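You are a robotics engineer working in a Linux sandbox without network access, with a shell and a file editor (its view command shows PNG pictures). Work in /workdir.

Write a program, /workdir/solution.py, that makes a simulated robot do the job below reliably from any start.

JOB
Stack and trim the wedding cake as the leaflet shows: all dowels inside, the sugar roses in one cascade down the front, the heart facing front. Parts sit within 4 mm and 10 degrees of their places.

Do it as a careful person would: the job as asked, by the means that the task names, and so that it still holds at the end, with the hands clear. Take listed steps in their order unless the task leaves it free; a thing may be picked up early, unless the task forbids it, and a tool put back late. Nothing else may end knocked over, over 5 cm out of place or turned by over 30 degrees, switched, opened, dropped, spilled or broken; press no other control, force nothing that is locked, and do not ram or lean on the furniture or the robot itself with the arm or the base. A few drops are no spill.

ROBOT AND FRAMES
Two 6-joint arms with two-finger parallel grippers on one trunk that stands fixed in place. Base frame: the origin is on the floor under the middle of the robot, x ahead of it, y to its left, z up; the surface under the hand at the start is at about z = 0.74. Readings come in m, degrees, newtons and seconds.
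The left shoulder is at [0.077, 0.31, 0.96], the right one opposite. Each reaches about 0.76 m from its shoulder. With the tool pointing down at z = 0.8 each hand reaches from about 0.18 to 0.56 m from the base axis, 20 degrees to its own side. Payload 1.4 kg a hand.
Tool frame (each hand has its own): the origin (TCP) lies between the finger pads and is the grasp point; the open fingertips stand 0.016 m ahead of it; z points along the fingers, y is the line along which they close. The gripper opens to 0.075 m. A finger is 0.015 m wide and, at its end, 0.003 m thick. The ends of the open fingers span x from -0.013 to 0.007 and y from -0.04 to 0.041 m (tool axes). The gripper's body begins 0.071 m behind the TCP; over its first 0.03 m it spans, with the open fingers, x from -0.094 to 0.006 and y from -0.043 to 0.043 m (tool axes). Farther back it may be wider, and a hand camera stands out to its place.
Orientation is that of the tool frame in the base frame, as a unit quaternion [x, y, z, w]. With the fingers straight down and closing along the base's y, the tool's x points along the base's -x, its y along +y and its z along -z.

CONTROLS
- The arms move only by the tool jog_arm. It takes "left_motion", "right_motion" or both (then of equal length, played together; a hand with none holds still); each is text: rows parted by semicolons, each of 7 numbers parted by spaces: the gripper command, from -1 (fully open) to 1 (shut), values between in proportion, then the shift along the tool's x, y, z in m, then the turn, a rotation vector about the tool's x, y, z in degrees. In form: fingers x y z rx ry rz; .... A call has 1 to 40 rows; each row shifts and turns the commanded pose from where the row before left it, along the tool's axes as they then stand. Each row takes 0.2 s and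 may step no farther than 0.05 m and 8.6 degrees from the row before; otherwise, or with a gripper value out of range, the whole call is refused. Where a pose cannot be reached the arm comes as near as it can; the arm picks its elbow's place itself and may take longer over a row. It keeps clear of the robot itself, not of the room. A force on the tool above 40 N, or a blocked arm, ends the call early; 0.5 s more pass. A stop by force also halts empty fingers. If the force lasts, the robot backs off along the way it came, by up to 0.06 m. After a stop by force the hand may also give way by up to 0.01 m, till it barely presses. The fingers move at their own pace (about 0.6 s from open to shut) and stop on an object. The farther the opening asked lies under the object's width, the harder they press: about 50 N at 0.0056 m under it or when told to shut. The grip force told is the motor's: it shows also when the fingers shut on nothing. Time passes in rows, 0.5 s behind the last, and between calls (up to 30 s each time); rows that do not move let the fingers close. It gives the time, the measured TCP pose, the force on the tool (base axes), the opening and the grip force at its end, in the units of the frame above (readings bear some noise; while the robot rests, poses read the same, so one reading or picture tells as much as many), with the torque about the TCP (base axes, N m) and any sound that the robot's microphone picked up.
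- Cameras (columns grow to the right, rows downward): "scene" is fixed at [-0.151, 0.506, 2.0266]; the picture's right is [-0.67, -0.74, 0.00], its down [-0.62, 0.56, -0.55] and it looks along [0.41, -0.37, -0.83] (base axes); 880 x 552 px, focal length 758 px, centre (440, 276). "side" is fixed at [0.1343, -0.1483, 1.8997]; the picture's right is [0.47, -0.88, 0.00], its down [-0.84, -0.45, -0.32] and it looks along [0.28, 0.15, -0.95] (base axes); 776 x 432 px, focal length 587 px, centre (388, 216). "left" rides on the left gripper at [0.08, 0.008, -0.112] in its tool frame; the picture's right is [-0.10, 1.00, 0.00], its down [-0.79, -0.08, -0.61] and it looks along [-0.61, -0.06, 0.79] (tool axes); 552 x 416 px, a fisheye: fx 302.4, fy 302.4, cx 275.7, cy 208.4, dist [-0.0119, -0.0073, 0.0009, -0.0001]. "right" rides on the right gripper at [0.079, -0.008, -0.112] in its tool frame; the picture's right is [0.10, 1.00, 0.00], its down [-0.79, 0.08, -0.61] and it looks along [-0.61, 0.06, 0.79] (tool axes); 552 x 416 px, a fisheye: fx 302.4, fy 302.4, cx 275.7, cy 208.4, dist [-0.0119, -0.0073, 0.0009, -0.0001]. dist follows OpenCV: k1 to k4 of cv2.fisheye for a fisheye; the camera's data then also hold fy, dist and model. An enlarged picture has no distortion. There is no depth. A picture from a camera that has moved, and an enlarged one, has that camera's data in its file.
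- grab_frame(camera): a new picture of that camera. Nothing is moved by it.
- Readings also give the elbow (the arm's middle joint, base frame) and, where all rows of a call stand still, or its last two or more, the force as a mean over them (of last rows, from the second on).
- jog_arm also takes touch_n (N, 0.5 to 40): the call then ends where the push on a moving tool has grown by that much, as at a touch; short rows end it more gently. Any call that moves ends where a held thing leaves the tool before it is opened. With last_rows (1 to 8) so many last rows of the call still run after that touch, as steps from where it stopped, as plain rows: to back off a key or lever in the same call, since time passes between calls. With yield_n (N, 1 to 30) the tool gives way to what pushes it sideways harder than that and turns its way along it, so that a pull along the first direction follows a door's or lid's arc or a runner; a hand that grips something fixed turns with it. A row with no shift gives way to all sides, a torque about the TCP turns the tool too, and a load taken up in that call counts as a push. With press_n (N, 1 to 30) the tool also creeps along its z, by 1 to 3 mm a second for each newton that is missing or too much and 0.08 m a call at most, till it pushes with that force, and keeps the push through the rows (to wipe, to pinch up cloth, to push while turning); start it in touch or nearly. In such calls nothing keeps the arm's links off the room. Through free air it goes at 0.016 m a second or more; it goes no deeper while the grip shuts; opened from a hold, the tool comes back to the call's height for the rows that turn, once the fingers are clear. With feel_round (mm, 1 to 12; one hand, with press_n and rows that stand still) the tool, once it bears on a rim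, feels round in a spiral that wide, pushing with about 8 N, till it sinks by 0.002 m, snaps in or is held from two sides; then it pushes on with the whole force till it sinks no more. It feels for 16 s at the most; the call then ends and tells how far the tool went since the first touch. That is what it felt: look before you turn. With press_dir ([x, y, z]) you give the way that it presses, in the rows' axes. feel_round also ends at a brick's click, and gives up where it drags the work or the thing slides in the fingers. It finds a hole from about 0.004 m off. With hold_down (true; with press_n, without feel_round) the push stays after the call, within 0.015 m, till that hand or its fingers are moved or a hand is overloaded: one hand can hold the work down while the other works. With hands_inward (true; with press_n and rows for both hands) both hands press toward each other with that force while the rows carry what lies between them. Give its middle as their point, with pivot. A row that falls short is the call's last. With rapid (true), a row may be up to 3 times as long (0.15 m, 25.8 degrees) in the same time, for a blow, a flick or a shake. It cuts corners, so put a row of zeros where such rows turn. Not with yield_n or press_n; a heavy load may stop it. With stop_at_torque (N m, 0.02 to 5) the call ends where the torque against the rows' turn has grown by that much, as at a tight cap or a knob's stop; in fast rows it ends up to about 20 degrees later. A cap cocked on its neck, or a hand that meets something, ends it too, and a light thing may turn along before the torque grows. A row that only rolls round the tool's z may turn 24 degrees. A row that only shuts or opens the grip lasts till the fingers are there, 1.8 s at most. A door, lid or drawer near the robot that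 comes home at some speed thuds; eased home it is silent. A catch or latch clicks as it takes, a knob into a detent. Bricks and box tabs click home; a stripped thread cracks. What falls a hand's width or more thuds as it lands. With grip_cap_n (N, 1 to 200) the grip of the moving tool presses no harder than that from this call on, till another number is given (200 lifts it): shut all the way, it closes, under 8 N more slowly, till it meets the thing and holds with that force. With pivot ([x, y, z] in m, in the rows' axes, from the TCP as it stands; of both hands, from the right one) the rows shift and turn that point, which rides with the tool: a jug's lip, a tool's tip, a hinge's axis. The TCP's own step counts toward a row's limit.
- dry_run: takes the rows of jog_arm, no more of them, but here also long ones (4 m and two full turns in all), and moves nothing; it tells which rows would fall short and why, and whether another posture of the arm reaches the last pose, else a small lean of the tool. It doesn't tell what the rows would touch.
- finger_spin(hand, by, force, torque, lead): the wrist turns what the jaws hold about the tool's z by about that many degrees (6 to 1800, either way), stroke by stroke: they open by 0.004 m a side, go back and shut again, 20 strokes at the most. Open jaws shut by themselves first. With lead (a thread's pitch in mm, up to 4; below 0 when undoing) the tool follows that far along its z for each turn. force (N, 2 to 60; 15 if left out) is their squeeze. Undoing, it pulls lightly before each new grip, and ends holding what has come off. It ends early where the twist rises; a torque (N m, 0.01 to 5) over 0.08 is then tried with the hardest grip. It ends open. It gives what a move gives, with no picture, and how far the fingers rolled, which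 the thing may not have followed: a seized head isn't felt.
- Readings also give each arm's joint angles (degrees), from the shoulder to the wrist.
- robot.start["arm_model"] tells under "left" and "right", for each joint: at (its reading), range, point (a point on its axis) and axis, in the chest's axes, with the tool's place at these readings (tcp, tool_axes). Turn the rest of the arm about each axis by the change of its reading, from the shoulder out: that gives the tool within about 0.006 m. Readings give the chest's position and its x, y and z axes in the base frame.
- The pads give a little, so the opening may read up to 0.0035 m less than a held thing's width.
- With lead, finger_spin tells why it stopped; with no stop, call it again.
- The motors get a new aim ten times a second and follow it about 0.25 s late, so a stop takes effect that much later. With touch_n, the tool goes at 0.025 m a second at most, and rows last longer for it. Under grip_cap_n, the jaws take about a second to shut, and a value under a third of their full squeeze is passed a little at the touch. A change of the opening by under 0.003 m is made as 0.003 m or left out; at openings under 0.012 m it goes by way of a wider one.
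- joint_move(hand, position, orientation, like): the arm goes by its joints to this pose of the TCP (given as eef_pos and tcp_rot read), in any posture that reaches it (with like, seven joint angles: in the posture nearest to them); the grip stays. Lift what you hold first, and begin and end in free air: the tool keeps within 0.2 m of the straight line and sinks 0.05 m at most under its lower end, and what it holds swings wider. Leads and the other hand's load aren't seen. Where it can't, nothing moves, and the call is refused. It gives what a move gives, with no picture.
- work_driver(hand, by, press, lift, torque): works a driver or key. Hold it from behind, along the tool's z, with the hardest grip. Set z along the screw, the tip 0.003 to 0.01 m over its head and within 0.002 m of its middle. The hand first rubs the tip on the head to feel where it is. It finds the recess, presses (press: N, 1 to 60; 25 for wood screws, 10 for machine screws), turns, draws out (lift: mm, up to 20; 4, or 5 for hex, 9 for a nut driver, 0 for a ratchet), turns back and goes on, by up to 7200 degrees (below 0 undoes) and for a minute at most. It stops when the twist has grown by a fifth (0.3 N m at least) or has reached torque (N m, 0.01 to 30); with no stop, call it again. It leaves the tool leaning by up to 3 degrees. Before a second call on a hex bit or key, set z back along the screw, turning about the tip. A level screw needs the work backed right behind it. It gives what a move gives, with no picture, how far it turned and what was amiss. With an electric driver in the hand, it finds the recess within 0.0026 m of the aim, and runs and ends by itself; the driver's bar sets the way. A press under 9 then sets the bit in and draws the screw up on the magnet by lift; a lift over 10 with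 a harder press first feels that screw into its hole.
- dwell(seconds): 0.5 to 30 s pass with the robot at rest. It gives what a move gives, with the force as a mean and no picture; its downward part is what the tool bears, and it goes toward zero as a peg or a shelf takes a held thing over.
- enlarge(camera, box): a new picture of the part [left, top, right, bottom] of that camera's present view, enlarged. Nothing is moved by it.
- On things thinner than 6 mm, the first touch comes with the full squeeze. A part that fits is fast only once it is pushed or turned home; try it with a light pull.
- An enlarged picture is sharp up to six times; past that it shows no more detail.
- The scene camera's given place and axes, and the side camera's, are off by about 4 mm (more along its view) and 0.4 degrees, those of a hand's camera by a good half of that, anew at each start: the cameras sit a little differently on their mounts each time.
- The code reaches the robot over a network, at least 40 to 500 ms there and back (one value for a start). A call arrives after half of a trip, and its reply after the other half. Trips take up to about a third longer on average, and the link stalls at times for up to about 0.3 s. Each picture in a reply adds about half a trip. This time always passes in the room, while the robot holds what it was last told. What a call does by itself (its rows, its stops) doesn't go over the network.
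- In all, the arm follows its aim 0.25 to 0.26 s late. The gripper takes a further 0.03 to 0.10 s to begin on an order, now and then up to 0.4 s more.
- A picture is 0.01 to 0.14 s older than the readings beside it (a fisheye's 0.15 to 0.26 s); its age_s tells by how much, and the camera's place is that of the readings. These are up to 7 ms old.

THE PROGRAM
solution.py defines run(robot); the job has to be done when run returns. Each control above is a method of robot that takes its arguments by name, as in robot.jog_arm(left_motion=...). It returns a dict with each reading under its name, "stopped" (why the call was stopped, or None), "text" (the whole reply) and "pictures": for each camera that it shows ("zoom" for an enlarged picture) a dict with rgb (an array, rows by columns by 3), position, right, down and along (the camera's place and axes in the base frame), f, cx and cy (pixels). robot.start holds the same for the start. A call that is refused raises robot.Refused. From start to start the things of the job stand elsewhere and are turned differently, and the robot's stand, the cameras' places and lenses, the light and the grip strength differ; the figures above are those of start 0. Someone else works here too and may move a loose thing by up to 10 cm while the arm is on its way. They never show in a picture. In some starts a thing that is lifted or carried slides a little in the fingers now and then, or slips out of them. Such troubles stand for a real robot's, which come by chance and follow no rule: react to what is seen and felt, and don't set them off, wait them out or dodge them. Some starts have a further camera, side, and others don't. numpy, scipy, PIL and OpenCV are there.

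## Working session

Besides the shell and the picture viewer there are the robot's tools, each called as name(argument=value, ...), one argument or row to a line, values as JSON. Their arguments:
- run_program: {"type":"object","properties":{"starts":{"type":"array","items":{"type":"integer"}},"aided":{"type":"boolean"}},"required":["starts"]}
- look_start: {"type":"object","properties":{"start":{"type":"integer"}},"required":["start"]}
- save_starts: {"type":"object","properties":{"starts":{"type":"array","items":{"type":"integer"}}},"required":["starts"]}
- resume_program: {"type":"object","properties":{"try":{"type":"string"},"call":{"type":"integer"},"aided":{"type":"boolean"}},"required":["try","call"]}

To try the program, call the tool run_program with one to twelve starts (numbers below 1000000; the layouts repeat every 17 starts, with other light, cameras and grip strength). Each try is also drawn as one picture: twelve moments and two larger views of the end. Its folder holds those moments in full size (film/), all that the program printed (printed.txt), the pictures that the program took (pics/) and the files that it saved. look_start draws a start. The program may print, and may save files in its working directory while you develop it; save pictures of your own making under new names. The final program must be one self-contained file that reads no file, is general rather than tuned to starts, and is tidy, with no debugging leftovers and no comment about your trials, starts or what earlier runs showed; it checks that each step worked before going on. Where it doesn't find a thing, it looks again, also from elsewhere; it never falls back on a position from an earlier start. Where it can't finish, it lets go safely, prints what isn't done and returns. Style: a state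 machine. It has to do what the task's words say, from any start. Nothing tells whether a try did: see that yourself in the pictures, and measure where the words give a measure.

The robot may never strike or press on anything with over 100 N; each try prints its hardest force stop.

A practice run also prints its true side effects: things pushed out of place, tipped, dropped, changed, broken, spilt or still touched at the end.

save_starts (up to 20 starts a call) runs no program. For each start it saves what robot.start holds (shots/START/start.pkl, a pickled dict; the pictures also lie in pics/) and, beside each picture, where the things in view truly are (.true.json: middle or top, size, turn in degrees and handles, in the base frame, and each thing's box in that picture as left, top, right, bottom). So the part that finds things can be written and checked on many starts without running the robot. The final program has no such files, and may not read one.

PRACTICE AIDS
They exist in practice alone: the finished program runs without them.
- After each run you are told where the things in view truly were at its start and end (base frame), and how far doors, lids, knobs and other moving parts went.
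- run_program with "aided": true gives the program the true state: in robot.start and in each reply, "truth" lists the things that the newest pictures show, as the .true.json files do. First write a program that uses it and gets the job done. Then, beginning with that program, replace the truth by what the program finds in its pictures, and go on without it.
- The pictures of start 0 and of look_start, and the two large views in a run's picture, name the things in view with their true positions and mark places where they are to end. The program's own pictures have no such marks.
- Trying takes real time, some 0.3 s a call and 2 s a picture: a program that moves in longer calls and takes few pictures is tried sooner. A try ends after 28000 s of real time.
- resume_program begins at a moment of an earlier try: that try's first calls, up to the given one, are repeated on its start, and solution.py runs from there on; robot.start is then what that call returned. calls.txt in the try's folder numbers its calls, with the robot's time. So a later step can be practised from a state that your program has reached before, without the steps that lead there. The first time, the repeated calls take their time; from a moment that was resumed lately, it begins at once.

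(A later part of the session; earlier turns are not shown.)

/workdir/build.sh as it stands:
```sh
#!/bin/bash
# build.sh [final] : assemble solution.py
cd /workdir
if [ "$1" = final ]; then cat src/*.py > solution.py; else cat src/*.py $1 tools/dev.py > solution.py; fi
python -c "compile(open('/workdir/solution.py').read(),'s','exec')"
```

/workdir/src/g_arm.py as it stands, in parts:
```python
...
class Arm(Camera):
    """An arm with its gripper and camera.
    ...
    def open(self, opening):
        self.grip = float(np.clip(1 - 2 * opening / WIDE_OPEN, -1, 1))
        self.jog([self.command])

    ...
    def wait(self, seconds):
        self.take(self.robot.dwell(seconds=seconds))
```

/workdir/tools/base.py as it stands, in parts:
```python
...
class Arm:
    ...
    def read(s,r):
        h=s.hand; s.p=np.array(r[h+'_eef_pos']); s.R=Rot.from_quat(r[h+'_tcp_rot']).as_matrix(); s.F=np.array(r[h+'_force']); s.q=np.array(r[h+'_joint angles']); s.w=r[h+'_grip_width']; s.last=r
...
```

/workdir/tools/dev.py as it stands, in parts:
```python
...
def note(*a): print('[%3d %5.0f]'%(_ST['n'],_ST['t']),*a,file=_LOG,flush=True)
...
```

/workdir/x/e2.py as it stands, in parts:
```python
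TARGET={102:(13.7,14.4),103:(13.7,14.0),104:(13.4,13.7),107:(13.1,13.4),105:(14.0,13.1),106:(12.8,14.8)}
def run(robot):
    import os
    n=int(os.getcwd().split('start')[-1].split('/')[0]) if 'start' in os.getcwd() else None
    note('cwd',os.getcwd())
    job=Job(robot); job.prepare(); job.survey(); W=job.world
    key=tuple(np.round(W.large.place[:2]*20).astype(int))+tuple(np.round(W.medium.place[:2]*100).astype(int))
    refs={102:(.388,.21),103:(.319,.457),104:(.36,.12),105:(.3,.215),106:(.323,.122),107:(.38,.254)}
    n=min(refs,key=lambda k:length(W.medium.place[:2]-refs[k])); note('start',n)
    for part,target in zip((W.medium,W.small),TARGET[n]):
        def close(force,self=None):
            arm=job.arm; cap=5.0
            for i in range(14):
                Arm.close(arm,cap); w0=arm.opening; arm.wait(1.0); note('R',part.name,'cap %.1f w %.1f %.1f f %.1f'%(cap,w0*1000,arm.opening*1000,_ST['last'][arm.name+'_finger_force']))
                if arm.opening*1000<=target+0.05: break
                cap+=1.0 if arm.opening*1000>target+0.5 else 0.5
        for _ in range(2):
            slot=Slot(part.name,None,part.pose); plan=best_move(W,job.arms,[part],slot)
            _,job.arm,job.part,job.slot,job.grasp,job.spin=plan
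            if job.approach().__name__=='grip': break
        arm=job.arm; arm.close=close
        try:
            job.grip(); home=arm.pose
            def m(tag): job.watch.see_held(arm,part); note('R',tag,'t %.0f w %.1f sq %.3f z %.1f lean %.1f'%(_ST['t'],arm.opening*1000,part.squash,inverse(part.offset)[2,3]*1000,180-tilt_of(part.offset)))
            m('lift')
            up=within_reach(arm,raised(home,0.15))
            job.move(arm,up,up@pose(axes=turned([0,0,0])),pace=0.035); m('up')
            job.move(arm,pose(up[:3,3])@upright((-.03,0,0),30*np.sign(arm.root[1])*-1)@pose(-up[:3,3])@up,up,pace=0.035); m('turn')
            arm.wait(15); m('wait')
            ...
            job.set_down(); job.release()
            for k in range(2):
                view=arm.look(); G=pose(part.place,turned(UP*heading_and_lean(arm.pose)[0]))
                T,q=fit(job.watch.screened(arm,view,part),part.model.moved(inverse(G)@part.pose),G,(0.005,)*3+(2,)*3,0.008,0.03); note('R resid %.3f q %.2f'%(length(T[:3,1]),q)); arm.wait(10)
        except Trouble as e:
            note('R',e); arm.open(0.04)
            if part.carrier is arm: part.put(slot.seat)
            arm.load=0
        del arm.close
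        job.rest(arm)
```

```bash
cd /workdir && cat src/e_fit.py src/f_find.py src/g_arm.py
```

```text
# ----------------------------------------------------------------------------------------------
# Fitting a model to the edges in a picture
# ----------------------------------------------------------------------------------------------
def nearest_edges(view, points, directions, reach):
    """For each point: its pixel, the edge's normal, the way to the best edge across it, and that edge's strength."""
    pixels = view.project(points)
    tangent = unit(view.project(points + 1e-4 * directions) - pixels)
    normal = tangent[:, ::-1] * [1, -1]
    steps = np.arange(-reach - 2, reach + 3)
    line = pixels[:, None] + steps[:, None] * normal[:, None]
    profile = sum(view.sample(view.colours, line + side * tangent[:, None]) for side in (-1.5, 0, 1.5)) / 3
    change = length(profile[:, 2:] - profile[:, :-2])
    before, here, after = change[:, :-2], change[:, 1:-1], change[:, 2:]
    strength = here / (profile[:, 2:-2].mean(-1) + 60)
    score = np.minimum(strength, 0.15 + 0.2 * strength) * np.exp(-(steps[2:-2] / reach) ** 2)
    score *= (here >= after) & (here > before)
    best = np.arange(len(points)), score.argmax(1)
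    bend = np.minimum(before[best] - 2 * here[best] + after[best], -1e-9)
    offset = steps[2:-2][best[1]] + np.clip(0.5 * (before[best] - after[best]) / bend, -0.5, 0.5)
    usable = (score[best] > 0) & view.shows(pixels) & view.shows(pixels + offset[:, None] * normal)
    return pixels, normal, offset, usable * ramp(strength[best], 0.02, 0.08)


def fit(view, model, guess, spread, reach, give=1e-6):
    """Moves the model from the guess till its edges lie on the picture's.

    spread: how far the guess may be off, as three shifts and three turns (base axes).
    reach: how far from the model's edges the picture is searched at first, in metres.
    give: by what share the model may be squashed along its y.
    Returns the pose, and the share of the visible edges that the picture confirms.
    """
    placed, gone, prior = guess, np.zeros(7), np.diag(np.array([*spread, give], float) ** -2)
    scale = view.f / length(view.eye - guess[:3, 3])
    widest = np.clip(reach * scale, 3, 60)
    for window in [*np.geomspace(widest, 3, 1 + int(2.5 * np.log(widest / 3))).round().astype(int), 3]:
        local, directions, weights = model.edges(carry(inverse(placed), view.eye), 5 / scale)
        shown = view.shows(view.project(carry(placed, local))) if len(local) else np.zeros(0, bool)
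        if shown.sum() < 10:
            return guess, 0.0
        points, directions, weights = carry(placed, local[shown]), directions[shown] @ placed[:3, :3].T, weights[shown]
        pixels, normal, offset, strength = nearest_edges(view, points, directions, window)
        slide = np.stack([((view.project(points + 1e-5 * axis) - pixels) * normal).sum(1) for axis in np.eye(3)], 1) / 1e-5
        rates = np.c_[slide, np.radians(np.cross(points - placed[:3, 3], slide)), slide @ placed[:3, 1] * local[shown, 1]]
        step = np.zeros(7)
        for width in np.geomspace(window, max(0.7, window / 5), 6):
            trust = 0.25 * weights * strength / (width + (offset - rates @ step) ** 2 / width) ** 2
            step = np.linalg.solve(rates.T @ (rates * trust[:, None]) + prior, rates.T @ (trust * offset) - prior @ gone)
        placed = pose(placed[:3, 3] + step[:3], turned(step[3:6]) @ placed[:3, :3]) @ squashed(1 + step[6])
        gone += step
    confirmed = (strength > 0.15) & (abs(offset - rates @ step) < max(1.0, 0.0003 * scale))
    return placed, weights @ confirmed / (weights.sum() + 3)


def likely_shifts(view, model, guess, limits, step):
    """Shifts within the limits that bring the model's edges near the picture's, with their scores, the best first."""
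    local, directions, weights = model.edges(carry(inverse(guess), view.eye), max(0.002, model.bulk() / 25))
    points, directions = carry(guess, local), directions @ guess[:3, :3].T
    shown = np.flatnonzero(view.shows(view.project(points))) if len(points) else []
    if len(shown) < 10:
        return []
    shown = shown[::1 + len(shown) // 120]
    points, directions, weights = points[shown], directions[shown], weights[shown]
    across = 0.7 * step * unit(np.cross(directions, points - view.eye))
    aside = view.project(points + across) - view.project(points)
    shifts = np.array(list(itertools.product(*(step * np.arange(-count, count + 1) for count in (np.array(limits) / step).round()))))
    pixels = view.project(points + shifts[:, None])
    left, right = view.sample(view.colours, pixels + aside), view.sample(view.colours, pixels - aside)
    strength = ramp(length(left - right) / ((left + right).mean(-1) / 2 + 60), 0.03, 0.3) * view.shows(pixels)
    scores, found = strength @ weights / weights.sum(), []
    while len(found) < 3 and scores.max() > 0:
        best = scores.argmax()
        found.append((scores[best], shifts[best]))
        scores[length(shifts - shifts[best]) < 2.1 * step] = 0
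    return found


def seek(view, model, guesses, spread, tries=4):
    """Like fit, but for several guesses that may each be off by twice the spread."""
    limits = 2 * np.array(spread[:3])
    step = min(limits.max() / 5, model.bulk() / 12)
    limits = np.minimum(limits, 7 * step)
    starts = [(score, pose(shift) @ guess) for guess in guesses for score, shift in likely_shifts(view, model, guess, limits, step)]
    best = guesses[0], 0.0
    for _, start in sorted(starts, key=lambda start: -start[0])[:tries]:
        best = max(best, fit(view, model, start, spread, 1.6 * step), key=lambda trial: trial[1])
        if best[1] > 0.9:
            break
    return best


# ----------------------------------------------------------------------------------------------
# Finding a standing thing in a picture
# ----------------------------------------------------------------------------------------------
def likely_poses(view, thing, centre, span, count):
    """Poses on the table at which the thing's footprint is filled with its colour and the ground around it is not."""
    cell = 0.004
    steps = np.arange(-span, span, cell)
    ground = np.stack(np.meshgrid(centre[0] + steps, centre[1] + steps, [TABLE + thing.rise], indexing="ij"), -1)[:, :, 0]
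    levels = [ground + rim[0, 2] * UP for rim in thing.footprint]
    shown = np.all([view.shows(view.project(level)) for level in levels], 0).astype(float)
    filled = shown * np.min([view.likeness(thing.colour, level) for level in levels], 0)
    covered = (filled + shown * (1 - np.max([view.likeness("blue", level) for level in levels], 0))) / 2
    rim = thing.footprint[0]
    half = int(length(rim[:, :2]).max() / cell) + 6
    yaws = np.arange(0, 180, 10) if thing.holes == [] and thing.period == 360 else np.zeros(1)
    scores = []
    for yaw in yaws:
        inner = np.zeros((2 * half + 1,) * 2, np.uint8)
        corners = carry(upright((0, 0, 0), yaw), rim)[:, 1::-1] / cell + half
        cv2.fillPoly(inner, [corners.round().astype(np.int32)], 1)
        outer = cv2.dilate(inner, np.ones((9, 9))) - cv2.dilate(inner, np.ones((3, 3)))
        means = []
        for zone, image in ((inner, filled), (outer, covered)):
            total, area = (cv2.filter2D(layer, -1, zone.astype(float), borderType=cv2.BORDER_CONSTANT) for layer in (image, shown))
            means.append(total / np.maximum(area, 0.6 * zone.sum()))
        scores.append(means[0] - means[1])
    best, poses = np.max(scores, 0), []
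    while len(poses) < count and best.max() > 0.25:
        at = np.unravel_index(best.argmax(), best.shape)
        poses.append(upright(ground[at], yaws[np.argmax([score[at] for score in scores])]))
        best[length(ground - ground[at]) < 0.04] = 0
    return poses


def turn_by_holes(view, tier, placed):
    """The turn about its own axis that brings a tier's holes onto dark spots."""
    turns = np.arange(0, 360, 2.0)
    pixels = view.project(np.array([carry(placed @ upright((0, 0, 0), turn), tier.holes) for turn in turns]))
    bright = view.tones(pixels)[0]
    darkness = (ramp(np.median(bright) - bright, 0.03, 0.35) * view.shows(pixels)).sum(1)
    return turns[np.argmax(darkness + 0.5 * (np.roll(darkness, 1) + np.roll(darkness, -1)))]


def best_pose(view, thing, guess, slack):
    """The pose near a guess that the picture confirms best, and how well.

    slack: how far the camera may be from where it is thought to be (metres, degrees).
    """
    model, spread = thing.whole(), (0.012, 0.012, slack[0], slack[1], slack[1], 10)
    if thing.colour != "cream":
        turns = (0, 180) if thing.period == 360 else range(0, thing.period, 15)
        return seek(view, model, [guess @ upright((0, 0, 0), turn) for turn in turns], spread, 6)
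    guess = seek(view, Model(model.solids), [guess], spread)[0]
    turns = [turn_by_holes(view, thing, guess)] if thing.holes else range(0, thing.period, 30)
    return max((fit(view, model, guess @ upright((0, 0, 0), turn), spread, 0.005) for turn in turns), key=lambda trial: trial[1])


def find_leaflet(view, leaflet, cake):
    """The leaflet stands behind the cake and faces the robot."""
    trials = [fit(view, leaflet.model, upright([cake[0] + back, cake[1] + aside, TABLE], yaw), (0.03, 0.03, 0.003, 0.3, 0.3, 10), 0.03)
              for back in (0.18, 0.22, 0.26) for aside in (-0.12, -0.06, 0, 0.06, 0.12) for yaw in (-8, 8)]
    return max(trials, key=lambda trial: trial[1])


# ----------------------------------------------------------------------------------------------
# The arms: kinematics, the shape of the hand, cameras and motion
# ----------------------------------------------------------------------------------------------
SHOULDER_OUT, UPPER_ARM, FOREARM, WRIST = 0.02, 0.26404, 0.25225, 0.0738
WRIST_TO_TCP = np.array([0.044, 0.0, 0.1664])
JOINT_LOW = np.array([-145, -86, 8, -73, -86, -116])
JOINT_HIGH = np.array([145, 116, 159, 100, 86, 116])
JOINT_GIVE = np.array([0.7, 0.7, 0.7, 3.0, 3.0, 3.0])    # degrees per newton metre
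SWING_BACKLASH = 0.11
WIDE_OPEN = 0.075


class Trouble(Exception):
    """A step did not work."""


def hand_pose(position, heading, lean):
    """Fingers that point down, leaning forward along the heading, and close along a level line."""
    return upright(position, heading) @ pose(axes=turned([0, 180 - lean, 0]))


def heading_and_lean(tool):
    heading = np.degrees(np.arctan2(-tool[0, 1], tool[1, 1]))
    return heading, np.degrees(np.arctan2(tool[:3, 2] @ polar(1, heading), -tool[2, 2]))


def joints_of(root, tools):
    """Swing, lift, elbow bend, wrist pitch, wrist yaw and roll for one or many tool poses."""
    across, along = tools[..., :3, 0], tools[..., :3, 2]
    wrist = tools[..., :3, 3] - tools[..., :3, :3] @ WRIST_TO_TCP - root
    swing = np.arctan2(wrist[..., 1], wrist[..., 0])
    out = polar(1, np.degrees(swing))
    yaw = np.arcsin((along * np.cross(UP, out)).sum(-1))
    slope = np.arctan2((along * out).sum(-1), along[..., 2]) % (2 * np.pi)
    level = np.cos(slope)[..., None] * out - np.sin(slope)[..., None] * UP
    roll = np.arctan2((across * np.cross(along, level)).sum(-1), (across * level).sum(-1))
    ahead = length(wrist[..., :2]) - SHOULDER_OUT - WRIST * np.sin(slope)
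    above = wrist[..., 2] - WRIST * np.cos(slope)
    bend = np.arccos(np.clip((ahead ** 2 + above ** 2 - UPPER_ARM ** 2 - FOREARM ** 2) / (2 * UPPER_ARM * FOREARM), -1, 1))
    lift = np.arctan2(ahead, above) - np.arctan2(FOREARM * np.sin(bend), UPPER_ARM + FOREARM * np.cos(bend))
    return np.degrees(np.stack([swing, lift, bend, slope - lift - bend, yaw, roll], -1))


def tool_of(root, joints):
    swing, lift, bend, pitch, yaw, roll = joints
    tool = upright(root, swing) @ pose([SHOULDER_OUT, 0, 0])
    for angle, link in ((lift, UPPER_ARM), (bend, FOREARM), (pitch, WRIST)):
        tool = tool @ pose(axes=turned([0, angle, 0])) @ pose(link * UP)
    return tool @ pose(axes=turned([-yaw, 0, 0]) @ turned(roll * UP)) @ pose(WRIST_TO_TCP)


def sag(root, joints, weight):
    """The angles by which a weight in the fingers pulls the joints back."""
    levers = np.array([tool_of(root, joints + step)[2, 3] for step in np.degrees(1e-4) * np.eye(6)]) - tool_of(root, joints)[2, 3]
    return JOINT_GIVE * weight * levers / 1e-4


def between(start, end, shift, turn):
    """Poses from after the start up to the end, no farther apart than the given shift and turn."""
    way, twist = end[:3, 3] - start[:3, 3], turn_of(start[:3, :3].T @ end[:3, :3])
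    count = int(max(length(way) / shift, length(twist) / turn)) + 1
    return [pose(start[:3, 3] + share * way, start[:3, :3] @ turned(share * twist)) for share in np.arange(1, count + 1) / count]


def gripper_model(opening):
    """The gripper as its own camera sees it."""
    tip = [(5.3, 0.2, 16), (5.3, 3.2, 16), (-6.7, 0.2, 16), (-6.7, 2, 16)]
    waist = [(6, 0.2, -10), (6, 7, -10), (-32, 1.5, -10), (-32, 5, -10)]
    root = [(6, 22.7, -48), (6, 1, -62), (6, 26.5, -62), (-90, 8, -62), (-90, 9, -62)]
    fingers = [Solid((MM * np.array(piece) + [0, opening / 2, 0]) * [1, side, 1])
               for side in (-1, 1) for piece in (tip + waist, waist + root)]
    return Model([*fingers, Solid(boxed([(110, 110, -62), (110, 110, -100)]) - [0.044, 0, 0], 0)])


def gripper_balls(opening):
    """Balls (x, y, z, radius) that stand for the fingers, the gripper's body, its camera and the wrist."""
    finger = MM * np.array([(x, y, z, 0) for z, near, far, thick in
                            ((16, 6, -6, 3), (5, 6, -16, 5), (-8, 6, -27, 7), (-22, 6, -40, 12), (-36, 6, -53, 18), (-48, 6, -68, 24), (-58, 6, -93, 27))
                            for x, y in ((near, 0), (near, thick), (far, 0), (far, 2 + thick / 3))])
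    body = [(x, y, -80, 18) for x in (-78, -44, -10) for y in (-32, 0, 32)]
    body += [(82, 0, -114, 28), (50, 0, -122, 15), (20, 0, -128, 15), (-44, 0, -120, 42), (-44, 0, -170, 48), (-44, 0, -220, 52)]
    return np.vstack([(finger + [0, opening / 2, 0, 0]) * [1, side, 1, 1] for side in (-1, 1)] + [MM * np.array(body)])


class Camera:
    """A camera that is fixed in the room."""

    pose = np.eye(4)
    slack = (0.004, 0.5)

    def __init__(self, robot, name):
        self.robot, self.name = robot, name
        self.lens = View(robot.start["pictures"][name])

    def look(self, at=None, radius=None):
        """A new picture, enlarged around a point if one is given."""
        if at is None:
            view = View(self.robot.grab_frame(camera=self.name)["pictures"][self.name])
        else:
            local, size = carry(inverse(self.pose), at), self.lens.size
            half = np.clip(self.lens.f * radius / length(local - self.lens.eye), 40, size.min() / 2 - 1)
            middle = np.clip(self.lens.project(local), half, size - half)
            box = [int(edge) for edge in (*(middle - half), *(middle + half))]
            view = View(self.robot.enlarge(camera=self.name, box=box)["pictures"]["zoom"])
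        view.eye, view.axes = self.lens.eye, self.lens.axes
        view.move(self.pose)
        return view


class Arm(Camera):
    """An arm with its gripper and camera.

    The readings are off by some degrees and millimetres. What the camera tells about that is kept
    as a correction, so that `pose` and all goals are true poses in the base frame.
    """

    slack = (0.015, 3.0)

    def __init__(self, robot, name):
        super().__init__(robot, name)
        self.root = np.add(robot.start["chest position"], [*robot.start["arm_model"][name]["point"][0][:2], 0])
        self.shift, self.twist = np.zeros(3), np.eye(3)
        self.parts, self.grip, self.load = [], -1.0, 0.0
        self.swing = None
        self.lead = np.outer([-1, 1], [0.3, 1.0, 0.6, 0.5, 0.42, 0.3])
        self.take(robot.start)
        self.command = self.motors
        self.lens.move(inverse(self.reading))

    def take(self, reply):
        axes = Rotation.from_quat(reply[self.name + "_tcp_rot"]).as_matrix()
        self.motors = pose(reply[self.name + "_eef_pos"], axes)
        swing = joints_of(self.root, self.motors)[0]
        self.swing = swing if self.swing is None else np.clip(self.swing, swing - SWING_BACKLASH, swing + SWING_BACKLASH)
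        self.reading = upright(self.root, self.swing - swing) @ pose(-self.root) @ self.motors
        self.opening = reply[self.name + "_grip_width"]

    @property
    def pose(self):
        return pose(self.reading[:3, 3] + self.shift, self.reading[:3, :3] @ self.twist)

    def as_read(self, tool):
        return pose(tool[:3, 3] - self.shift, tool[:3, :3] @ self.twist.T)

    def correct(self, matrix):
        true = matrix @ self.pose
        self.shift, self.twist = true[:3, 3] - self.reading[:3, 3], self.reading[:3, :3].T @ true[:3, :3]

    def calibrate(self):
        """Finds the camera's true place on the hand from the fingers in its picture."""
        view = self.look()
        view.move(inverse(self.pose))
        fingers, quality = fit(view, gripper_model(self.opening), np.eye(4), (0.002,) * 3 + (0.25,) * 3, 0.006)
        if quality > 0.45:
            self.lens.move(inverse(fingers))
        return quality > 0.45

    def gripper(self):
        return gripper_model(self.opening).moved(self.pose)

    def balls(self):
        """The hand and what it holds, in the tool's frame."""
        corners = [point for part in self.parts for solid in part.whole().moved(part.offset).solids
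                   for point in solid.points[::1 + len(solid.points) // 24]]
        return np.vstack([gripper_balls(self.opening), *([*corner, 0] for corner in corners)])

    def bulk(self, tool=None):
        """The room that the hand takes up."""
        balls = gripper_balls(self.opening)
        corners = balls[:, None, :3] + balls[:, None, 3:] * unit(np.array(list(itertools.product((-1, 1), repeat=3))))
        return Model([Solid(carry(self.pose if tool is None else tool, corners))])

    def jog(self, commands, **options):
        """Sends the commanded poses as rows. Returns why the call was stopped, if it was."""
        rows = []
        for command in commands:
            for step in between(self.command, command, 0.048, 8.3):
                change = inverse(self.command) @ step
                rows.append(" ".join(f"{value:.6f}" for value in (self.grip, *change[:3, 3], *turn_of(change[:3, :3]))))
                self.command = step
        for first in range(0, len(rows), 40):
            reply = self.robot.jog_arm(**{self.name + "_motion": "; ".join(rows[first:first + 40])}, **options)
            self.take(reply)
            if reply["stopped"] or "commanded pose is now" in reply["text"]:
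                self.command = self.motors
                return reply["stopped"] or "fell short"
        return None

    def go(self, *goals, pace=0.03, free=True):
        """Moves in straight lines through the goals, by at most `pace` metres a row.

        Each joint trails its command by an angle that depends on the load and on the way it turns. The
        commands lead by that angle, which is learnt from the moves that end in free air.
        """
        path = [self.reading]
        for goal in goals:
            path += between(path[-1], self.as_read(goal), pace, 200 * pace)
        angles = joints_of(self.root, np.array(path))
        lead, anchor, way, commands = self.trail(), angles[0], np.zeros(6, int), []
        for before, after in zip(angles, angles[1:]):
            turning = abs(after - anchor) > 0.05
            way, anchor = np.where(turning, np.sign(after - anchor), way).astype(int), np.where(turning, after, anchor)
            lead = np.where(turning, self.lead[(way + 1) // 2, range(6)], np.clip(lead, *self.lead))
            commands += [joints + lead + sag(self.root, joints, self.load) for joints in ([after] if commands else [before, after])]
        stopped = self.jog([tool_of(self.root, np.clip(joints, JOINT_LOW, JOINT_HIGH)) for joints in commands + commands[-1:]])
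        if free and not stopped:
            self.learn(way, abs(angles[-1] - angles[0]).max() > 4)
        return stopped

    def trail(self):
        now = joints_of(self.root, self.reading)
        return joints_of(self.root, self.command) - now - sag(self.root, now, self.load)

    def learn(self, way, far):
        trail = self.trail()
        for joint in np.flatnonzero(way):
            side = (way[joint] + 1) // 2
            error = trail[joint] - self.lead[side, joint]
            self.lead[side, joint] += 0.7 * error
            self.lead[1 - side, joint] += 0.4 * error * far
            play = np.clip(self.lead[1, joint] - self.lead[0, joint], 0.3, 3.5)
            self.lead[1 - side, joint] = self.lead[side, joint] - way[joint] * play

    def open(self, opening):
        self.grip = float(np.clip(1 - 2 * opening / WIDE_OPEN, -1, 1))
        self.jog([self.command])

    def close(self, force):
        self.grip = 1.0
        self.jog([self.command], grip_cap_n=force)

    def wait(self, seconds):
        self.take(self.robot.dwell(seconds=seconds))
```

```bash
cd /workdir && cat src/h_plan.py src/i_see.py; cat tools/lg.sh tools/ov.py tools/pl.py
```

```text
# ----------------------------------------------------------------------------------------------
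# Planning: how to hold a part, and which way to go
# ----------------------------------------------------------------------------------------------
def gaps(obstacles, tools, balls):
    """For each tool pose, the least distance of the balls from the obstacles and the table."""
    centres = np.einsum("...ij,nj->...ni", tools[..., :3, :3], balls[:, :3]) + tools[..., None, :3, 3]
    return (np.minimum(obstacles.clearance(centres), centres[..., 2] - TABLE) - balls[:, 3]).min(-1)


def strain(arm, tools):
    """A cost for each tool pose that grows as the joints near their limits; infinite beyond them."""
    joints = joints_of(arm.root, tools)
    room = np.minimum(joints - JOINT_LOW - [0, 0, 5, 0, 0, 0], JOINT_HIGH - joints).min(-1)
    return np.where(room > 3, 4 * ramp(room, 28, 0) ** 2 + (abs(joints[..., 5]) / 100) ** 2, np.inf)


def pose_costs(arm, obstacles, tools, opening):
    """Strain and nearness to the obstacles, for tool poses whose last axis runs along one short move."""
    cost = strain(arm, tools).max(-1)
    possible = np.isfinite(cost)
    gap = gaps(obstacles, tools[possible], gripper_balls(opening)).min(-1, initial=1)
    cost[possible] += np.where(gap > 0.002, 4 * ramp(gap, 0.016, 0) ** 2, np.inf)
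    return cost


Plan = namedtuple("Plan", "cost arm part slot grasp spin")
LEANS = np.arange(16, 73, 4)


def plan_move(world, arm, part, slot):
    """The best way for this arm to hold the part, and the turn about its own axis with which it lands in the slot."""
    hold, obstacles = part.hold, world.obstacles(part)
    headings = np.array(hold.headings)
    grasps = np.array([[hand_pose(polar(-hold.short, heading, hold.height), heading, lean) for heading in headings] for lean in LEANS])
    pick = pose_costs(arm, obstacles, np.stack([raised(part.pose @ grasps, height) for height in (0, 0.03)], -3), hold.opening)
    tools = np.stack([raised(slot.pose @ grasps, height) for height in (slot.let_go, slot.depth, slot.depth + 0.01)], -3)
    place = pose_costs(arm, obstacles, tools, hold.width + 0.01)
    if slot.is_hole:
        mouth = slot.pose[:3, 3] + slot.depth * UP
        eyes = tools[:, :, 1, :3, :3] @ arm.lens.eye + tools[:, :, 1, :3, 3]
        sight = mouth + unit(eyes - mouth)[..., None, :] * np.arange(0.024, 0.09, 0.005)[:, None]
        place += 3 * ramp(obstacles.clearance(sight).min(-1), 0.005, 0)
    spins = headings - headings[:, None]
    total = pick[:, :, None] + place[:, None] + (((LEANS - hold.lean) / 18) ** 2)[:, None, None]
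    total = np.where(spins % part.period == 0, total, np.inf)
    lean, start, end = np.unravel_index(total.argmin(), total.shape)
    return Plan(total.min(), arm, part, slot, grasps[lean, start], spins[start, end])


def best_move(world, arms, parts, slot):
    return min((plan_move(world, arm, part, slot) for arm in arms for part in parts), key=lambda plan: plan.cost)


def free_spots(world, part):
    """Upright poses on the table for the part, place by place, beginning where it is."""
    obstacles = world.obstacles(part)
    grid = np.array([(x, y, TABLE + 0.015) for x in np.arange(0.26, 0.55, 0.07) for y in np.arange(-0.42, 0.43, 0.07)])
    grid = grid[obstacles.clearance(grid, 0.2) > length(part.footprint[0][:, :2]).max() + 0.045]
    for x, y, _ in [part.place, *grid[np.argsort(length(grid - part.place))]]:
        yield [Slot(part.name, None, upright([x, y, TABLE + part.rise], yaw)) for yaw in range(0, part.period, 15)]


def plan_detour(world, arms, part, slot, stops, limit):
    """The first leg of a way by a stop from which the part can be taken up better, or None.

    stops: groups of slots, the most welcome first. The search ends when a way costs less than half the limit.
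    """
    home, best = (part.offset, part.carrier), None
    for extra, group in enumerate(stops):
        for stop in group:
            part.put(stop.seat, stop.host)
            onward = best_move(world, arms, [part], slot).cost + 0.03 * extra
            part.put(*home)
            if onward < limit:
                first = best_move(world, arms, [part], stop)
                if onward + first.cost < limit:
                    best, limit = first, onward + first.cost
        if best is not None and limit < 1 + 0.2 * extra:
            break
    return best


def plan_watch(world, arm, slot, holder, tool):
    """A pose from which this arm's camera sees the slot's peg from the side while the other hand works there."""
    peg = slot.host.place + 0.02 * UP
    obstacles = world.obstacles() + holder.bulk(tool) + holder.bulk(raised(tool, 0.04))
    options = np.array(list(itertools.product(ANY_HEADING, (0.3, 0.33, 0.36), (35, 45, 55))))
    tools = []
    for heading, distance, lean in options:
        tool_at_origin = hand_pose((0, 0, 0), heading, lean)
        eye = peg + polar(-distance, heading, distance * np.tan(np.radians(68 - lean)))
        tools.append(pose(eye - carry(tool_at_origin, arm.lens.eye)) @ tool_at_origin)
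    tools = np.array(tools)
    headings, distances, leans = options.T
    aside = abs(wrap(headings - heading_and_lean(tool)[0]))
    cost = strain(arm, tools) + ((aside - 90) / 30) ** 2 + 10 * (distances - 0.3) + ((leans - 45) / 15) ** 2
    cost += 20 * ramp(gaps(obstacles, tools, gripper_balls(WIDE_OPEN)), 0.045, 0.01)
    return tools[cost.argmin()], cost.min()


def within_reach(arm, tool):
    """The tool pose, drawn in toward the shoulder as far as the arm needs."""
    inward = unit((arm.root - tool[:3, 3]) * [1, 1, 0])
    options = np.array([pose(distance * inward) @ tool for distance in np.arange(0, 0.25, 0.01)])
    return options[np.argmax(joints_of(arm.root, options)[:, 2] > 38)]


def plan_standoff(arm, goal, obstacles):
    """A pose near the goal with room for the error of an arm that has not yet seen where it is."""
    shifts = np.array([polar(aside, heading, up) for aside in (0, 0.02, 0.04, 0.07) for heading in range(0, 360, 45) for up in (0, 0.02, 0.04)])
    tools = np.array([pose(shift) @ goal for shift in shifts])
    cost = np.minimum(strain(arm, tools), 20) / 2 + 10 * ramp(gaps(obstacles, tools, arm.balls()), 0.026, 0) + 25 * length(shifts)
    return tools[cost.argmin()]


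def plan_retreat(arm, obstacles):
    """A short straight way out from between the things, within the plane of the fingers."""
    heading = heading_and_lean(arm.pose)[0]
    ways = [polar(-np.cos(slope), heading, np.sin(slope)) for slope in np.radians([60, 90, 35, 10])]
    tools = np.array([[pose(distance * way) @ arm.pose for distance in (0.02, 0.04, 0.06)] for way in ways])
    cost = np.minimum(strain(arm, tools).max(1), 20) + 5 * ramp(gaps(obstacles, tools, arm.balls()), 0.02, -0.005).sum(1)
    return tools[cost.argmin(), -1]


def plan_route(arm, goal, obstacles, lowest=0.0):
    """Via poses that bring the hand and what it holds to the goal with the most room for the least detour."""
    start, balls = arm.pose, arm.balls()
    ends = gaps(obstacles, np.array([start, goal]), balls)
    angles = np.array([heading_and_lean(start), heading_and_lean(goal)])
    routes = [[goal]] if abs(angles[1, 0] - angles[0, 0]) < 90 and not lowest else []
    for height in max(start[2, 3], goal[2, 3], lowest) + np.array([0, 0.03, 0.06, 0.1, 0.14, 0.19, 0.25]):
        for bulge in (0, 0.08):
            vias = []
            for share in np.linspace(0, 1, 5):
                place = start[:3, 3] + share * (goal[:3, 3] - start[:3, 3])
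                place = [place[0] - bulge * (0 < share < 1), place[1], height]
                vias.append(within_reach(arm, hand_pose(place, *(angles[0] + share * (angles[1] - angles[0])))))
            routes.append([*vias, goal])

    def cost(route):
        path = np.array([step for a, b in zip([start, *route], route) for step in between(a, b, 0.015, 5)])
        away = [length(path[:, :3, 3] - end[:3, 3]) for end in (start, goal)]
        wanted = np.minimum(0.04, np.minimum(ends[0] + 0.4 * away[0], ends[1] + 0.4 * away[1]) - 0.002)
        joints = joints_of(arm.root, path)
        beyond = np.maximum(JOINT_LOW + 3 - joints, joints - JOINT_HIGH + 3).clip(0).max()
        lack = (wanted - gaps(obstacles, path, balls)).clip(0).max()
        return 60 * lack + 0.1 * beyond + length(np.diff(path[:, :3, 3], axis=0)).sum()

    return min(routes, key=cost)


# ----------------------------------------------------------------------------------------------
# Keeping track of the things
# ----------------------------------------------------------------------------------------------
class Watch:
    """Updates the world, and the arms' corrections, from pictures."""

    def __init__(self, world, fixed, arms):
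        self.world, self.fixed, self.arms = world, fixed, arms

    def screened(self, camera, view, thing):
        """The view without the parts in which the hand, its load or a nearer thing may hide the thing."""
        distance = np.inf if thing.offset is None else length((thing.base.place - view.eye)[:2])
        models = [other.placed() for other in self.world.standing(thing.base)
                  if length((other.place - view.eye)[:2]) < distance and other is not self.world.leaflet]
        return view.behind(models + [model for arm in self.arms for model in (arm.gripper(), *(part.placed() for part in arm.parts))])

    def search(self, camera, view, thing, centre, span):
        """Looks for the thing around a point. Returns whether it was found."""
        for guess in likely_poses(self.screened(camera, view, thing), thing, centre, span, 3):
            bulk = thing.whole().bulk()
            small = bulk * view.f / length(guess[:3, 3] - view.eye) < 70
            closer = camera.look(carry(guess, thing.model.solids[0].middle), 1.5 * bulk) if small else view
            placed, quality = best_pose(self.screened(camera, closer, thing), thing, guess, camera.slack)
            if quality > thing.sure and tilt_of(placed) < 3 * camera.slack[1] + 1:
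                self.accept(camera, closer, thing, placed)
                return True
        return False

    def accept(self, camera, view, thing, placed):
        """Things stand upright on the table: any tilt or wrong height in what a hand's camera sees is the arm's."""
        eye = carry(camera.pose, camera.lens.eye)
        axis = np.cross(placed[:3, 2], UP)
        level = pose(eye) @ pose(axes=turned(unit(axis) * tilt_of(placed))) @ pose(-eye)
        level = raised(level, TABLE + thing.rise - (level @ placed)[2, 3])
        seen = level @ placed
        if camera in self.arms:
            camera.correct(level)
        if thing.offset is not None:
            turn = yaw_of(seen) - yaw_of(thing.pose)
            seen = seen @ upright((0, 0, 0), wrap(turn, thing.period) - turn)
            usual = length(seen[:3, 3] - thing.place) < 0.035 and abs(wrap(turn)) < 8
            if thing is self.world.large and camera in self.arms and usual:
                camera.correct(thing.pose @ inverse(seen))
                return
        thing.put(upright(seen[:3, 3], yaw_of(seen)))
        if thing is self.world.block:
            view = copy.copy(view)
            view.move(level)
            self.sort_roses(view)

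    def survey(self, things):
        """Looks for the things with every camera. Returns those that none of them finds."""
        missing = list(things)
        for thing in missing:
            thing.put(None)
        for camera in [*self.fixed, *self.arms]:
            view = camera.look() if missing else None
            for thing in list(missing):
                before = camera.pose
                if self.search(camera, view, thing, (0.5, 0.0), 0.68):
                    view.move(camera.pose @ inverse(before))
                    missing.remove(thing)
        return missing

    def place_leaflet(self):
        """Where no camera shows the leaflet, it counts as standing close behind the cake."""
        cake = self.world.large.place
        placed, quality = max((find_leaflet(camera.look(), self.world.leaflet, cake) for camera in self.fixed), key=lambda trial: trial[1])
        self.world.leaflet.put(placed if quality > 0.75 else upright([cake[0] + 0.18, cake[1], TABLE]))

    def locate(self, arm, thing):
        """Finds a standing thing from where the hand is, also if it has been moved."""
        view = arm.look()
        placed, quality = seek(self.screened(arm, view, thing), thing.whole(), [thing.pose], (0.015,) * 3 + (3,) * 3)
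        if quality > thing.sure:
            self.accept(arm, view, thing, placed)
        elif not self.search(arm, view, thing, thing.place, 0.16):
            raise Trouble(f"the {thing.name} is not where it was")

    def register(self, arm, thing, at=None, radius=None):
        """Corrects the arm's pose by a thing that it has just located, enlarged around a point if one is given."""
        view = arm.look(at, radius)
        spread = (0.004,) * 3 + (1.0,) * 3 if at is None else (0.002,) * 3 + (0.3,) * 3
        placed, quality = fit(self.screened(arm, view, thing), thing.whole(), thing.pose, spread, 0.005)
        if quality < 0.75 * thing.sure:
            raise Trouble(f"the {thing.name} is not in sight")
        correction = thing.pose @ inverse(placed)
        arm.correct(correction)
        view.move(correction)
        return view

    @staticmethod
    def see_held(arm, part, view=None, host=None):
        """Updates how the part sits in the fingers, which squash a soft one.

        The distance of a slim part hardly shows, so each fit begins from how it was gripped, unless it has clearly slid.
        """
        if view is None:
            view = arm.look() if part.weight else arm.look(part.foot + 0.4 * part.height * UP, 0.8 * part.height)
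        view = view.behind([arm.gripper()], 0.0005)
        view.move(inverse(arm.pose))
        model, guess = part.model.moved(part.gripped), squashed(part.squash)
        cover = Model() if host is None else Model(host.model.solids[:1]).moved(inverse(arm.pose) @ host.pose, 0)

        def settle(start):
            return fit(view, model + cover, start, (0.0015, 0.0005, 0.0015, 1, 3, 1), 0.003, 0.04 if part.weight else 1e-6)

        change, quality = settle(guess)
        slid = bool(part.weight)
        if quality < 0.85:
            pivots = [pose(axes=turned([0, angle, 0])) @ guess for angle in (0, -6, 6, -12, 12, -20, 20, -30, 30)]
            trial = settle(seek(view, model, pivots, (0.006, 0.0005, 0.006, 1, 5, 1))[0])
            if trial[1] > quality + 0.13:
                note('SLID', quality, trial[1])
                change, quality, slid = *trial, True
        _ST['fit'] = (quality, change[:3, 3] * 1000, turn_of(unit(change[:3, :3].T).T))  # note(
        if quality < 0.7 * part.sure:
            raise Trouble(f"the {part.name} is not seen in the fingers")
        part.squash = length(change[:3, 1])
        part.put(change @ squashed(1 / part.squash) @ part.gripped, arm)
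        if slid:
            part.gripped = part.offset

    def see_load(self, watcher, holder, part, host, anew=False):
        """Corrects the holder's pose by how the watcher sees its load over the host."""
        view = self.register(watcher, host, host.place + 0.03 * UP, host.model.bulk())
        view = view.behind([arm.gripper() for arm in self.arms])
        model, guess = part.model.moved(part.offset), holder.pose @ squashed(part.squash)
        if anew:
            guess = seek(view, model, [guess], (0.014,) * 3 + (2,) * 3)[0]
        tool, quality = fit(view, model, guess, (0.005,) * 3 + (2,) * 3, 0.005, 0.01)
        if quality < 0.7 * part.sure:
            raise Trouble(f"the {part.name} is not seen over the {host.name}")
        holder.correct(tool @ squashed(1 / length(tool[:3, 1])) @ inverse(holder.pose))

    def height_in(self, arm, part, slot):
        """How high a part that was let go stands over its seat; None if it is not seen there."""
        self.register(arm, slot.host.base)
        view = self.register(arm, slot.host, carry(slot.pose, slot.depth * UP), max(0.06, 1.2 * part.model.bulk()))
        view, trials = view.behind([arm.gripper() for arm in self.arms]), []
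        for height in np.arange(0, slot.depth + 0.004, 0.004):
            guess = raised(slot.pose, height)
            model = part.model + slot.host.model.moved(inverse(guess) @ slot.host.pose, 0)
            trials.append(fit(view, model, guess, (0.0005, 0.0005, 0.002, 0.5, 0.5, 2), 0.003, 0.01 if part.weight else 1e-6))
        placed, quality = max(trials, key=lambda trial: trial[1])
        note('heights', np.array([t[1] for t in trials[:9]]) * 10, 'best %.2f at %.1f yaw %.1f' % (quality, 1000 * (placed[2, 3] - slot.pose[2, 3]), wrap(yaw_of(placed) - yaw_of(slot.pose))))
        return placed[2, 3] - slot.pose[2, 3] if quality > 0.7 * part.sure else None

    def sort_roses(self, view):
        """Names the roses in the flower block by their colour; the two that look most so are pink."""
        roses = self.world.roses
        for rose in set(roses) & set(self.world.block.parts):
            spots = carry(rose.pose, lathe([(3, 40), (6, 39)], sides=6))
            rose.pinkness += np.mean((view.likeness("pink", spots) - view.likeness("blue", spots)) * view.shows(view.project(spots)))
        for rank, rose in enumerate(sorted(roses, key=lambda rose: -rose.pinkness)):
            rose.name = "pink rose" if rank < 2 else "blue rose"


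#!/bin/bash
# lg.sh run from to [grep -v pattern]
f=$(ls -d /workdir/runs/$1)/log.txt
awk -v a=$2 -v b=$3 '{n=substr($0,2,index($0," ")); match($0,/^\[ *[0-9]+/); n=substr($0,2,RLENGTH-1)+0; if(n>=a&&n<=b) print}' $f | grep -v "${4:-XXXX}" | sed 's/  */ /g; s/\[ /[/g; s/ \]/]/g; s/ tier//; s/see_//' | cut -c1-${W:-150}
"""ov.py run cols size n1 n2 a-b ... : pictures (by call number) with the fitted edges drawn"""
import sys,pickle,glob,cv2,numpy as np
sys.path.insert(0,'/workdir/tools'); from mont import mont
def pic_files(run):
    calls=[int(l.split()[0]) for l in open(run+'/calls.txt') if 'grab_frame' in l or 'enlarge' in l]
    files=[f for f in sorted(glob.glob(run+'/pics/*.png'),key=lambda f:int(f.split('/')[-1].split('_')[0])) if not f.split('/')[-1].startswith('000')]
    return dict(zip(calls[::-1],files[::-1]))
if __name__=='__main__':
    run=glob.glob('/workdir/runs/'+sys.argv[1])[0]; F=pickle.load(open(run+'/fits.pkl','rb')); ims=[]; S=int(sys.argv[3]); P=pic_files(run); ns=[]
    for a in sys.argv[4:]: ns+=range(int(a.split('-')[0]),int(a.split('-')[-1])+1)
    for n in ns:
        if n not in P: continue
        im=cv2.imread(P[n]); k=S/max(im.shape[1],im.shape[0]*4/3); im=cv2.resize(im,None,fx=k,fy=k,interpolation=cv2.INTER_AREA if k<1 else cv2.INTER_CUBIC); L=F.get(n,[])
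        if len(L)>3: L=[max(L,key=lambda x:x[0])]
        for (q,u),c in zip(L,[(0,0,255),(0,200,0),(255,0,255)]):
            for p in u.astype(float): cv2.circle(im,tuple(np.round(((p+.5)*k-.5)*16).astype(int)),9,c,-1,cv2.LINE_AA,4)
        cv2.putText(im,'%d '%n+' '.join('%.2f'%q for q,_ in L),(4,14),0,0.5,(0,255,255),1); ims.append(im)
    cv2.imwrite('/workdir/my/m1.png',mont(ims[:16],int(sys.argv[2])))
exec(open('/workdir/tools/s1.py').read().split("if __name__")[0])
np.set_printoptions(precision=0)
class FR:
    def __init__(s,n): s.start=pickle.load(open('/workdir/shots/%d/start.pkl'%n,'rb'))
SV=pickle.load(open('/workdir/my/survey.pkl','rb'))
CAKE=[(.45,-.1),(.4,.1),(.45,-.1),(.4,-.1),(.45,-.1),(.45,-.1),(.4,-.05),(.4,.05),(.45,-.1),(.45,-.05),(.4,.05),(.45,-.1),(.45,-.1),(.4,-.05),(.45,-.05),(.5,0),(.45,0)]
def world(n):
    W=World(); R=FR(n); tp=true_poses(n); W.large.put(upright([*CAKE[n],0.85]))
    for key in ('medium','small','rack','block','heart'):
        th=getattr(W,key)
        if key in tp: th.put(upright([*tp[key][0][:2],TABLE+th.rise],tp[key][1]))
        else:
            T,q=max((SV[n,c,key] for c in('scene','side')),key=lambda x:x[1])
            if q<0.6:
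                r=[t for t in truth(n) if 'rose' in t['name']]; print('block?',q,[(t['name'][:4],t['centre'],t['yaw']) for t in r])
            th.put(upright([*T[:2,3],TABLE+th.rise],yaw_of(T)))
    for r,c in zip(W.roses,'blue pink blue blue pink'.split()): r.name=c+' rose'
    fn='/workdir/my/leaf%d.npy'%n
    if not os.path.exists(fn): np.save(fn,max((find_leaflet(View(R.start['pictures'][c]),W.leaflet,W.large.place) for c in('scene','side')),key=lambda t:t[1])[0])
    W.leaflet.put(np.load(fn)); return W,[Arm(R,'left'),Arm(R,'right')]
if __name__=='__main__':
  for n in map(int,sys.argv[1:]) if len(sys.argv)>1 else range(17):
    W,A=world(n); line='%2d'%n; t0=time.time(); S=W.leaflet_steps()
    for a in A: a.opening=0.014
    if os.environ.get('RH'):
        for r in W.roses: r.hold=r.hold._replace(height=float(os.environ['RH'].split(',')[0])*MM,short=float(os.environ['RH'].split(',')[1])*MM)
    for slot in S:
      for leg in range(2):
        P=best_move(W,A,W.spare(slot.kind) if leg==0 else [P.part],slot); c=P.cost
        if P.cost>3 and leg==0 and 'dowel' not in slot.kind:
            stops=free_spots(W,P.part) if not slot.is_hole else [[s for s in S[S.index(slot)+1:] if s.kind==slot.kind and s.host is slot.host]]
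            P=plan_detour(W,A,P.part,slot,stops,min(P.cost-1.5,20)) or P
        end=P.slot.pose@upright((0,0,0),P.spin)@P.grasp
        if 'dowel' in slot.kind: line+=' %s%.1f'%(P.arm.name[0],P.cost)
        else: line+=' |%s %s%.1f %.0f>%.0f/%.0f'%(slot.kind[0] if P.slot is slot else '(%.0f %s)'%(c,(P.slot.pose[:2,3]-P.part.place[:2])*100),P.arm.name[0],P.cost,heading_and_lean(P.part.pose@P.grasp)[0],*heading_and_lean(end))
        if not slot.is_hole and np.isfinite(P.cost) and P.slot is slot:
            T,c=plan_watch(W,A[1-A.index(P.arm)],slot,P.arm,end); line+=' w%.1f@%.0f'%(c,heading_and_lean(T)[0])
        P.part.put(P.slot.seat,P.slot.host)
        if P.slot is slot: break
    if os.environ.get('RH'): line=' |'.join(x for x in line.split(' |') if x[0] in 'bp(' and 'w' not in x)
    print(line,'%.0fs'%(time.time()-t0))
```

```bash
cd /workdir && python - <<'E'
s=open('x/e2.py').read()
s=s.replace("def run(robot):\n    import os","""_close0=Arm.close; _NOW={}
def _close(arm,force):
    cap=5.0; target=_NOW['t']
    for i in range(14):
        _close0(arm,cap); w0=arm.opening; arm.wait(1.0); note('R','cap %.1f w %.1f %.1f f %.1f'%(cap,w0*1000,arm.opening*1000,_ST['last'][arm.name+'_finger_force']))
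        if arm.opening*1000<=target+0.05: break
        cap+=1.0 if arm.opening*1000>target+0.5 else 0.5
Arm.close=_close
def run(robot):
    import os""")
a=s.index("        def close(force"); b=s.index("        for _ in range(2):\n            slot")
s=s[:a]+"        _NOW['t']=target; note('R',part.name,target)\n"+s[b:]
s=s.replace("; arm.close=close","").replace("        del arm.close\n","")
open('x/e2.py','w').write(s)
E
./build.sh x/e2.py && cat x/e2.py | head -24; ls runs | tail -5
```

```text
TARGET={102:(13.7,14.4),103:(13.7,14.0),104:(13.4,13.7),107:(13.1,13.4),105:(14.0,13.1),106:(12.8,14.8)}
_close0=Arm.close; _NOW={}
def _close(arm,force):
    cap=5.0; target=_NOW['t']
    for i in range(14):
        _close0(arm,cap); w0=arm.opening; arm.wait(1.0); note('R','cap %.1f w %.1f %.1f f %.1f'%(cap,w0*1000,arm.opening*1000,_ST['last'][arm.name+'_finger_force']))
        if arm.opening*1000<=target+0.05: break
        cap+=1.0 if arm.opening*1000>target+0.5 else 0.5
Arm.close=_close
def run(robot):
    import os
    n=int(os.getcwd().split('start')[-1].split('/')[0]) if 'start' in os.getcwd() else None
    note('cwd',os.getcwd())
    job=Job(robot); job.prepare(); job.survey(); W=job.world
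    key=tuple(np.round(W.large.place[:2]*20).astype(int))+tuple(np.round(W.medium.place[:2]*100).astype(int))
    refs={102:(.388,.21),103:(.319,.457),104:(.36,.12),105:(.3,.215),106:(.323,.122),107:(.38,.254)}
    n=min(refs,key=lambda k:length(W.medium.place[:2]-refs[k])); note('start',n)
    for part,target in zip((W.medium,W.small),TARGET[n]):
        _NOW['t']=target; note('R',part.name,target)
        for _ in range(2):
            slot=Slot(part.name,None,part.pose); plan=best_move(W,job.arms,[part],slot)
            _,job.arm,job.part,job.slot,job.grasp,job.spin=plan
            if job.approach().__name__=='grip': break
        arm=job.arm
028_start103
028_start104
028_start105
028_start106
028_start107
```

run_program(
  starts=[103],
)

```text
start 103: the program ran to its end; ended at 175 s after 97 calls; force stops 0; side effects: none; picture: runs/029_start103/film.png
truly, at the start (base frame, m): long dowel middle [0.52, 0.478, 0.786], turned -85.0 degrees; long dowel middle [0.524, 0.428, 0.786], turned -85.0 degrees; long dowel middle [0.528, 0.378, 0.786], turned -85.0 degrees; long dowel middle [0.532, 0.328, 0.786], turned -85.0 degrees; medium cake tier middle [0.319, 0.457, 0.786], turned -129.0 degrees; short dowel middle [0.472, 0.449, 0.777], turned -85.0 degrees; short dowel middle [0.476, 0.399, 0.777], turned -85.0 degrees; short dowel middle [0.481, 0.349, 0.777], turned -85.0 degrees; small cake tier middle [0.381, -0.116, 0.78], turned -17.0 degrees; blue sugar rose middle [0.54, -0.088, 0.775], turned -92.0 degrees; pink sugar rose middle [0.538, -0.148, 0.775], turned -92.0 degrees; blue sugar rose middle [0.535, -0.208, 0.775], turned -92.0 degrees; pink sugar rose middle [0.485, -0.116, 0.775], turned -92.0 degrees; blue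 sugar rose middle [0.482, -0.176, 0.775], turned -92.0 degrees; heart topper middle [0.539, -0.322, 0.78], turned 102.0 degrees; sugar flower block middle [0.511, -0.147, 0.754], turned -92.0 degrees
truly, at the end (base frame, m): long dowel middle [0.52, 0.478, 0.786], turned -85.0 degrees; long dowel middle [0.524, 0.428, 0.786], turned -85.0 degrees; long dowel middle [0.528, 0.378, 0.786], turned -85.0 degrees; long dowel middle [0.532, 0.328, 0.786], turned -85.0 degrees; medium cake tier middle [0.315, 0.453, 0.786], turned -129.0 degrees; short dowel middle [0.472, 0.449, 0.777], turned -85.0 degrees; short dowel middle [0.476, 0.399, 0.777], turned -85.0 degrees; short dowel middle [0.481, 0.349, 0.777], turned -85.0 degrees; small cake tier middle [0.383, -0.12, 0.78], turned -18.0 degrees; blue sugar rose middle [0.54, -0.088, 0.775], turned -92.0 degrees; pink sugar rose middle [0.538, -0.148, 0.775], turned -92.0 degrees; blue sugar rose middle [0.535, -0.208, 0.775], turned -92.0 degrees; pink sugar rose middle [0.485, -0.116, 0.775], turned -92.0 degrees; blue sugar rose middle [0.482, -0.176, 0.775], turned -92.0 degrees; heart topper middle [0.539, -0.322, 0.78], turned 102.0 degrees; dowel block middle [0.501, 0.401, 0.754], turned -85.0 degrees
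```

```bash
cd /workdir && grep -h "\] R \|\] start" runs/029_start103/log.txt | cut -c6-; cat runs/029_start103/printed.txt | tail -5
```

```text
   11] start 103
   11] R medium tier 13.7
   23] R cap 5.0 w 16.0 15.3 f 3.1
   25] R cap 6.0 w 15.3 15.3 f 2.4
   28] R cap 7.0 w 15.0 15.0 f 2.9
   31] R cap 8.0 w 14.6 14.6 f 4.3
   34] R cap 9.0 w 13.9 13.9 f 6.7
   36] R cap 9.5 w 13.6 13.6 f 6.3
   40] R lift t 40 w 13.6 sq 0.814 z 19.1 lean 27.7
   42] R up t 42 w 13.6 sq 0.816 z 19.6 lean 27.7
   45] R turn t 45 w 13.6 sq 0.816 z 20.1 lean 27.7
   61] R wait t 61 w 13.6 sq 0.815 z 22.1 lean 27.6
   63] R down t 63 w 13.6 sq 0.815 z 22.5 lean 27.6
   69] R resid 0.998 q 0.98
   80] R resid 0.997 q 0.97
   93] R small tier 14.0
  106] R cap 5.0 w 15.6 15.0 f 4.2
  108] R cap 6.0 w 14.6 14.6 f 2.8
  110] R cap 7.0 w 14.6 14.6 f 3.0
  113] R cap 8.0 w 14.3 14.3 f 4.0
  116] R cap 8.5 w 13.6 13.6 f 6.7
  120] R lift t 120 w 13.6 sq 0.815 z 18.0 lean 32.1
  123] R up t 123 w 13.6 sq 0.814 z 18.2 lean 32.3
  126] R turn t 126 w 13.6 sq 0.815 z 18.3 lean 32.4
  141] R wait t 141 w 13.6 sq 0.815 z 18.3 lean 32.5
  144] R down t 144 w 13.6 sq 0.814 z 18.0 lean 32.2
  150] R resid 1.004 q 0.96
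  161] R resid 1.003 q 0.96
```

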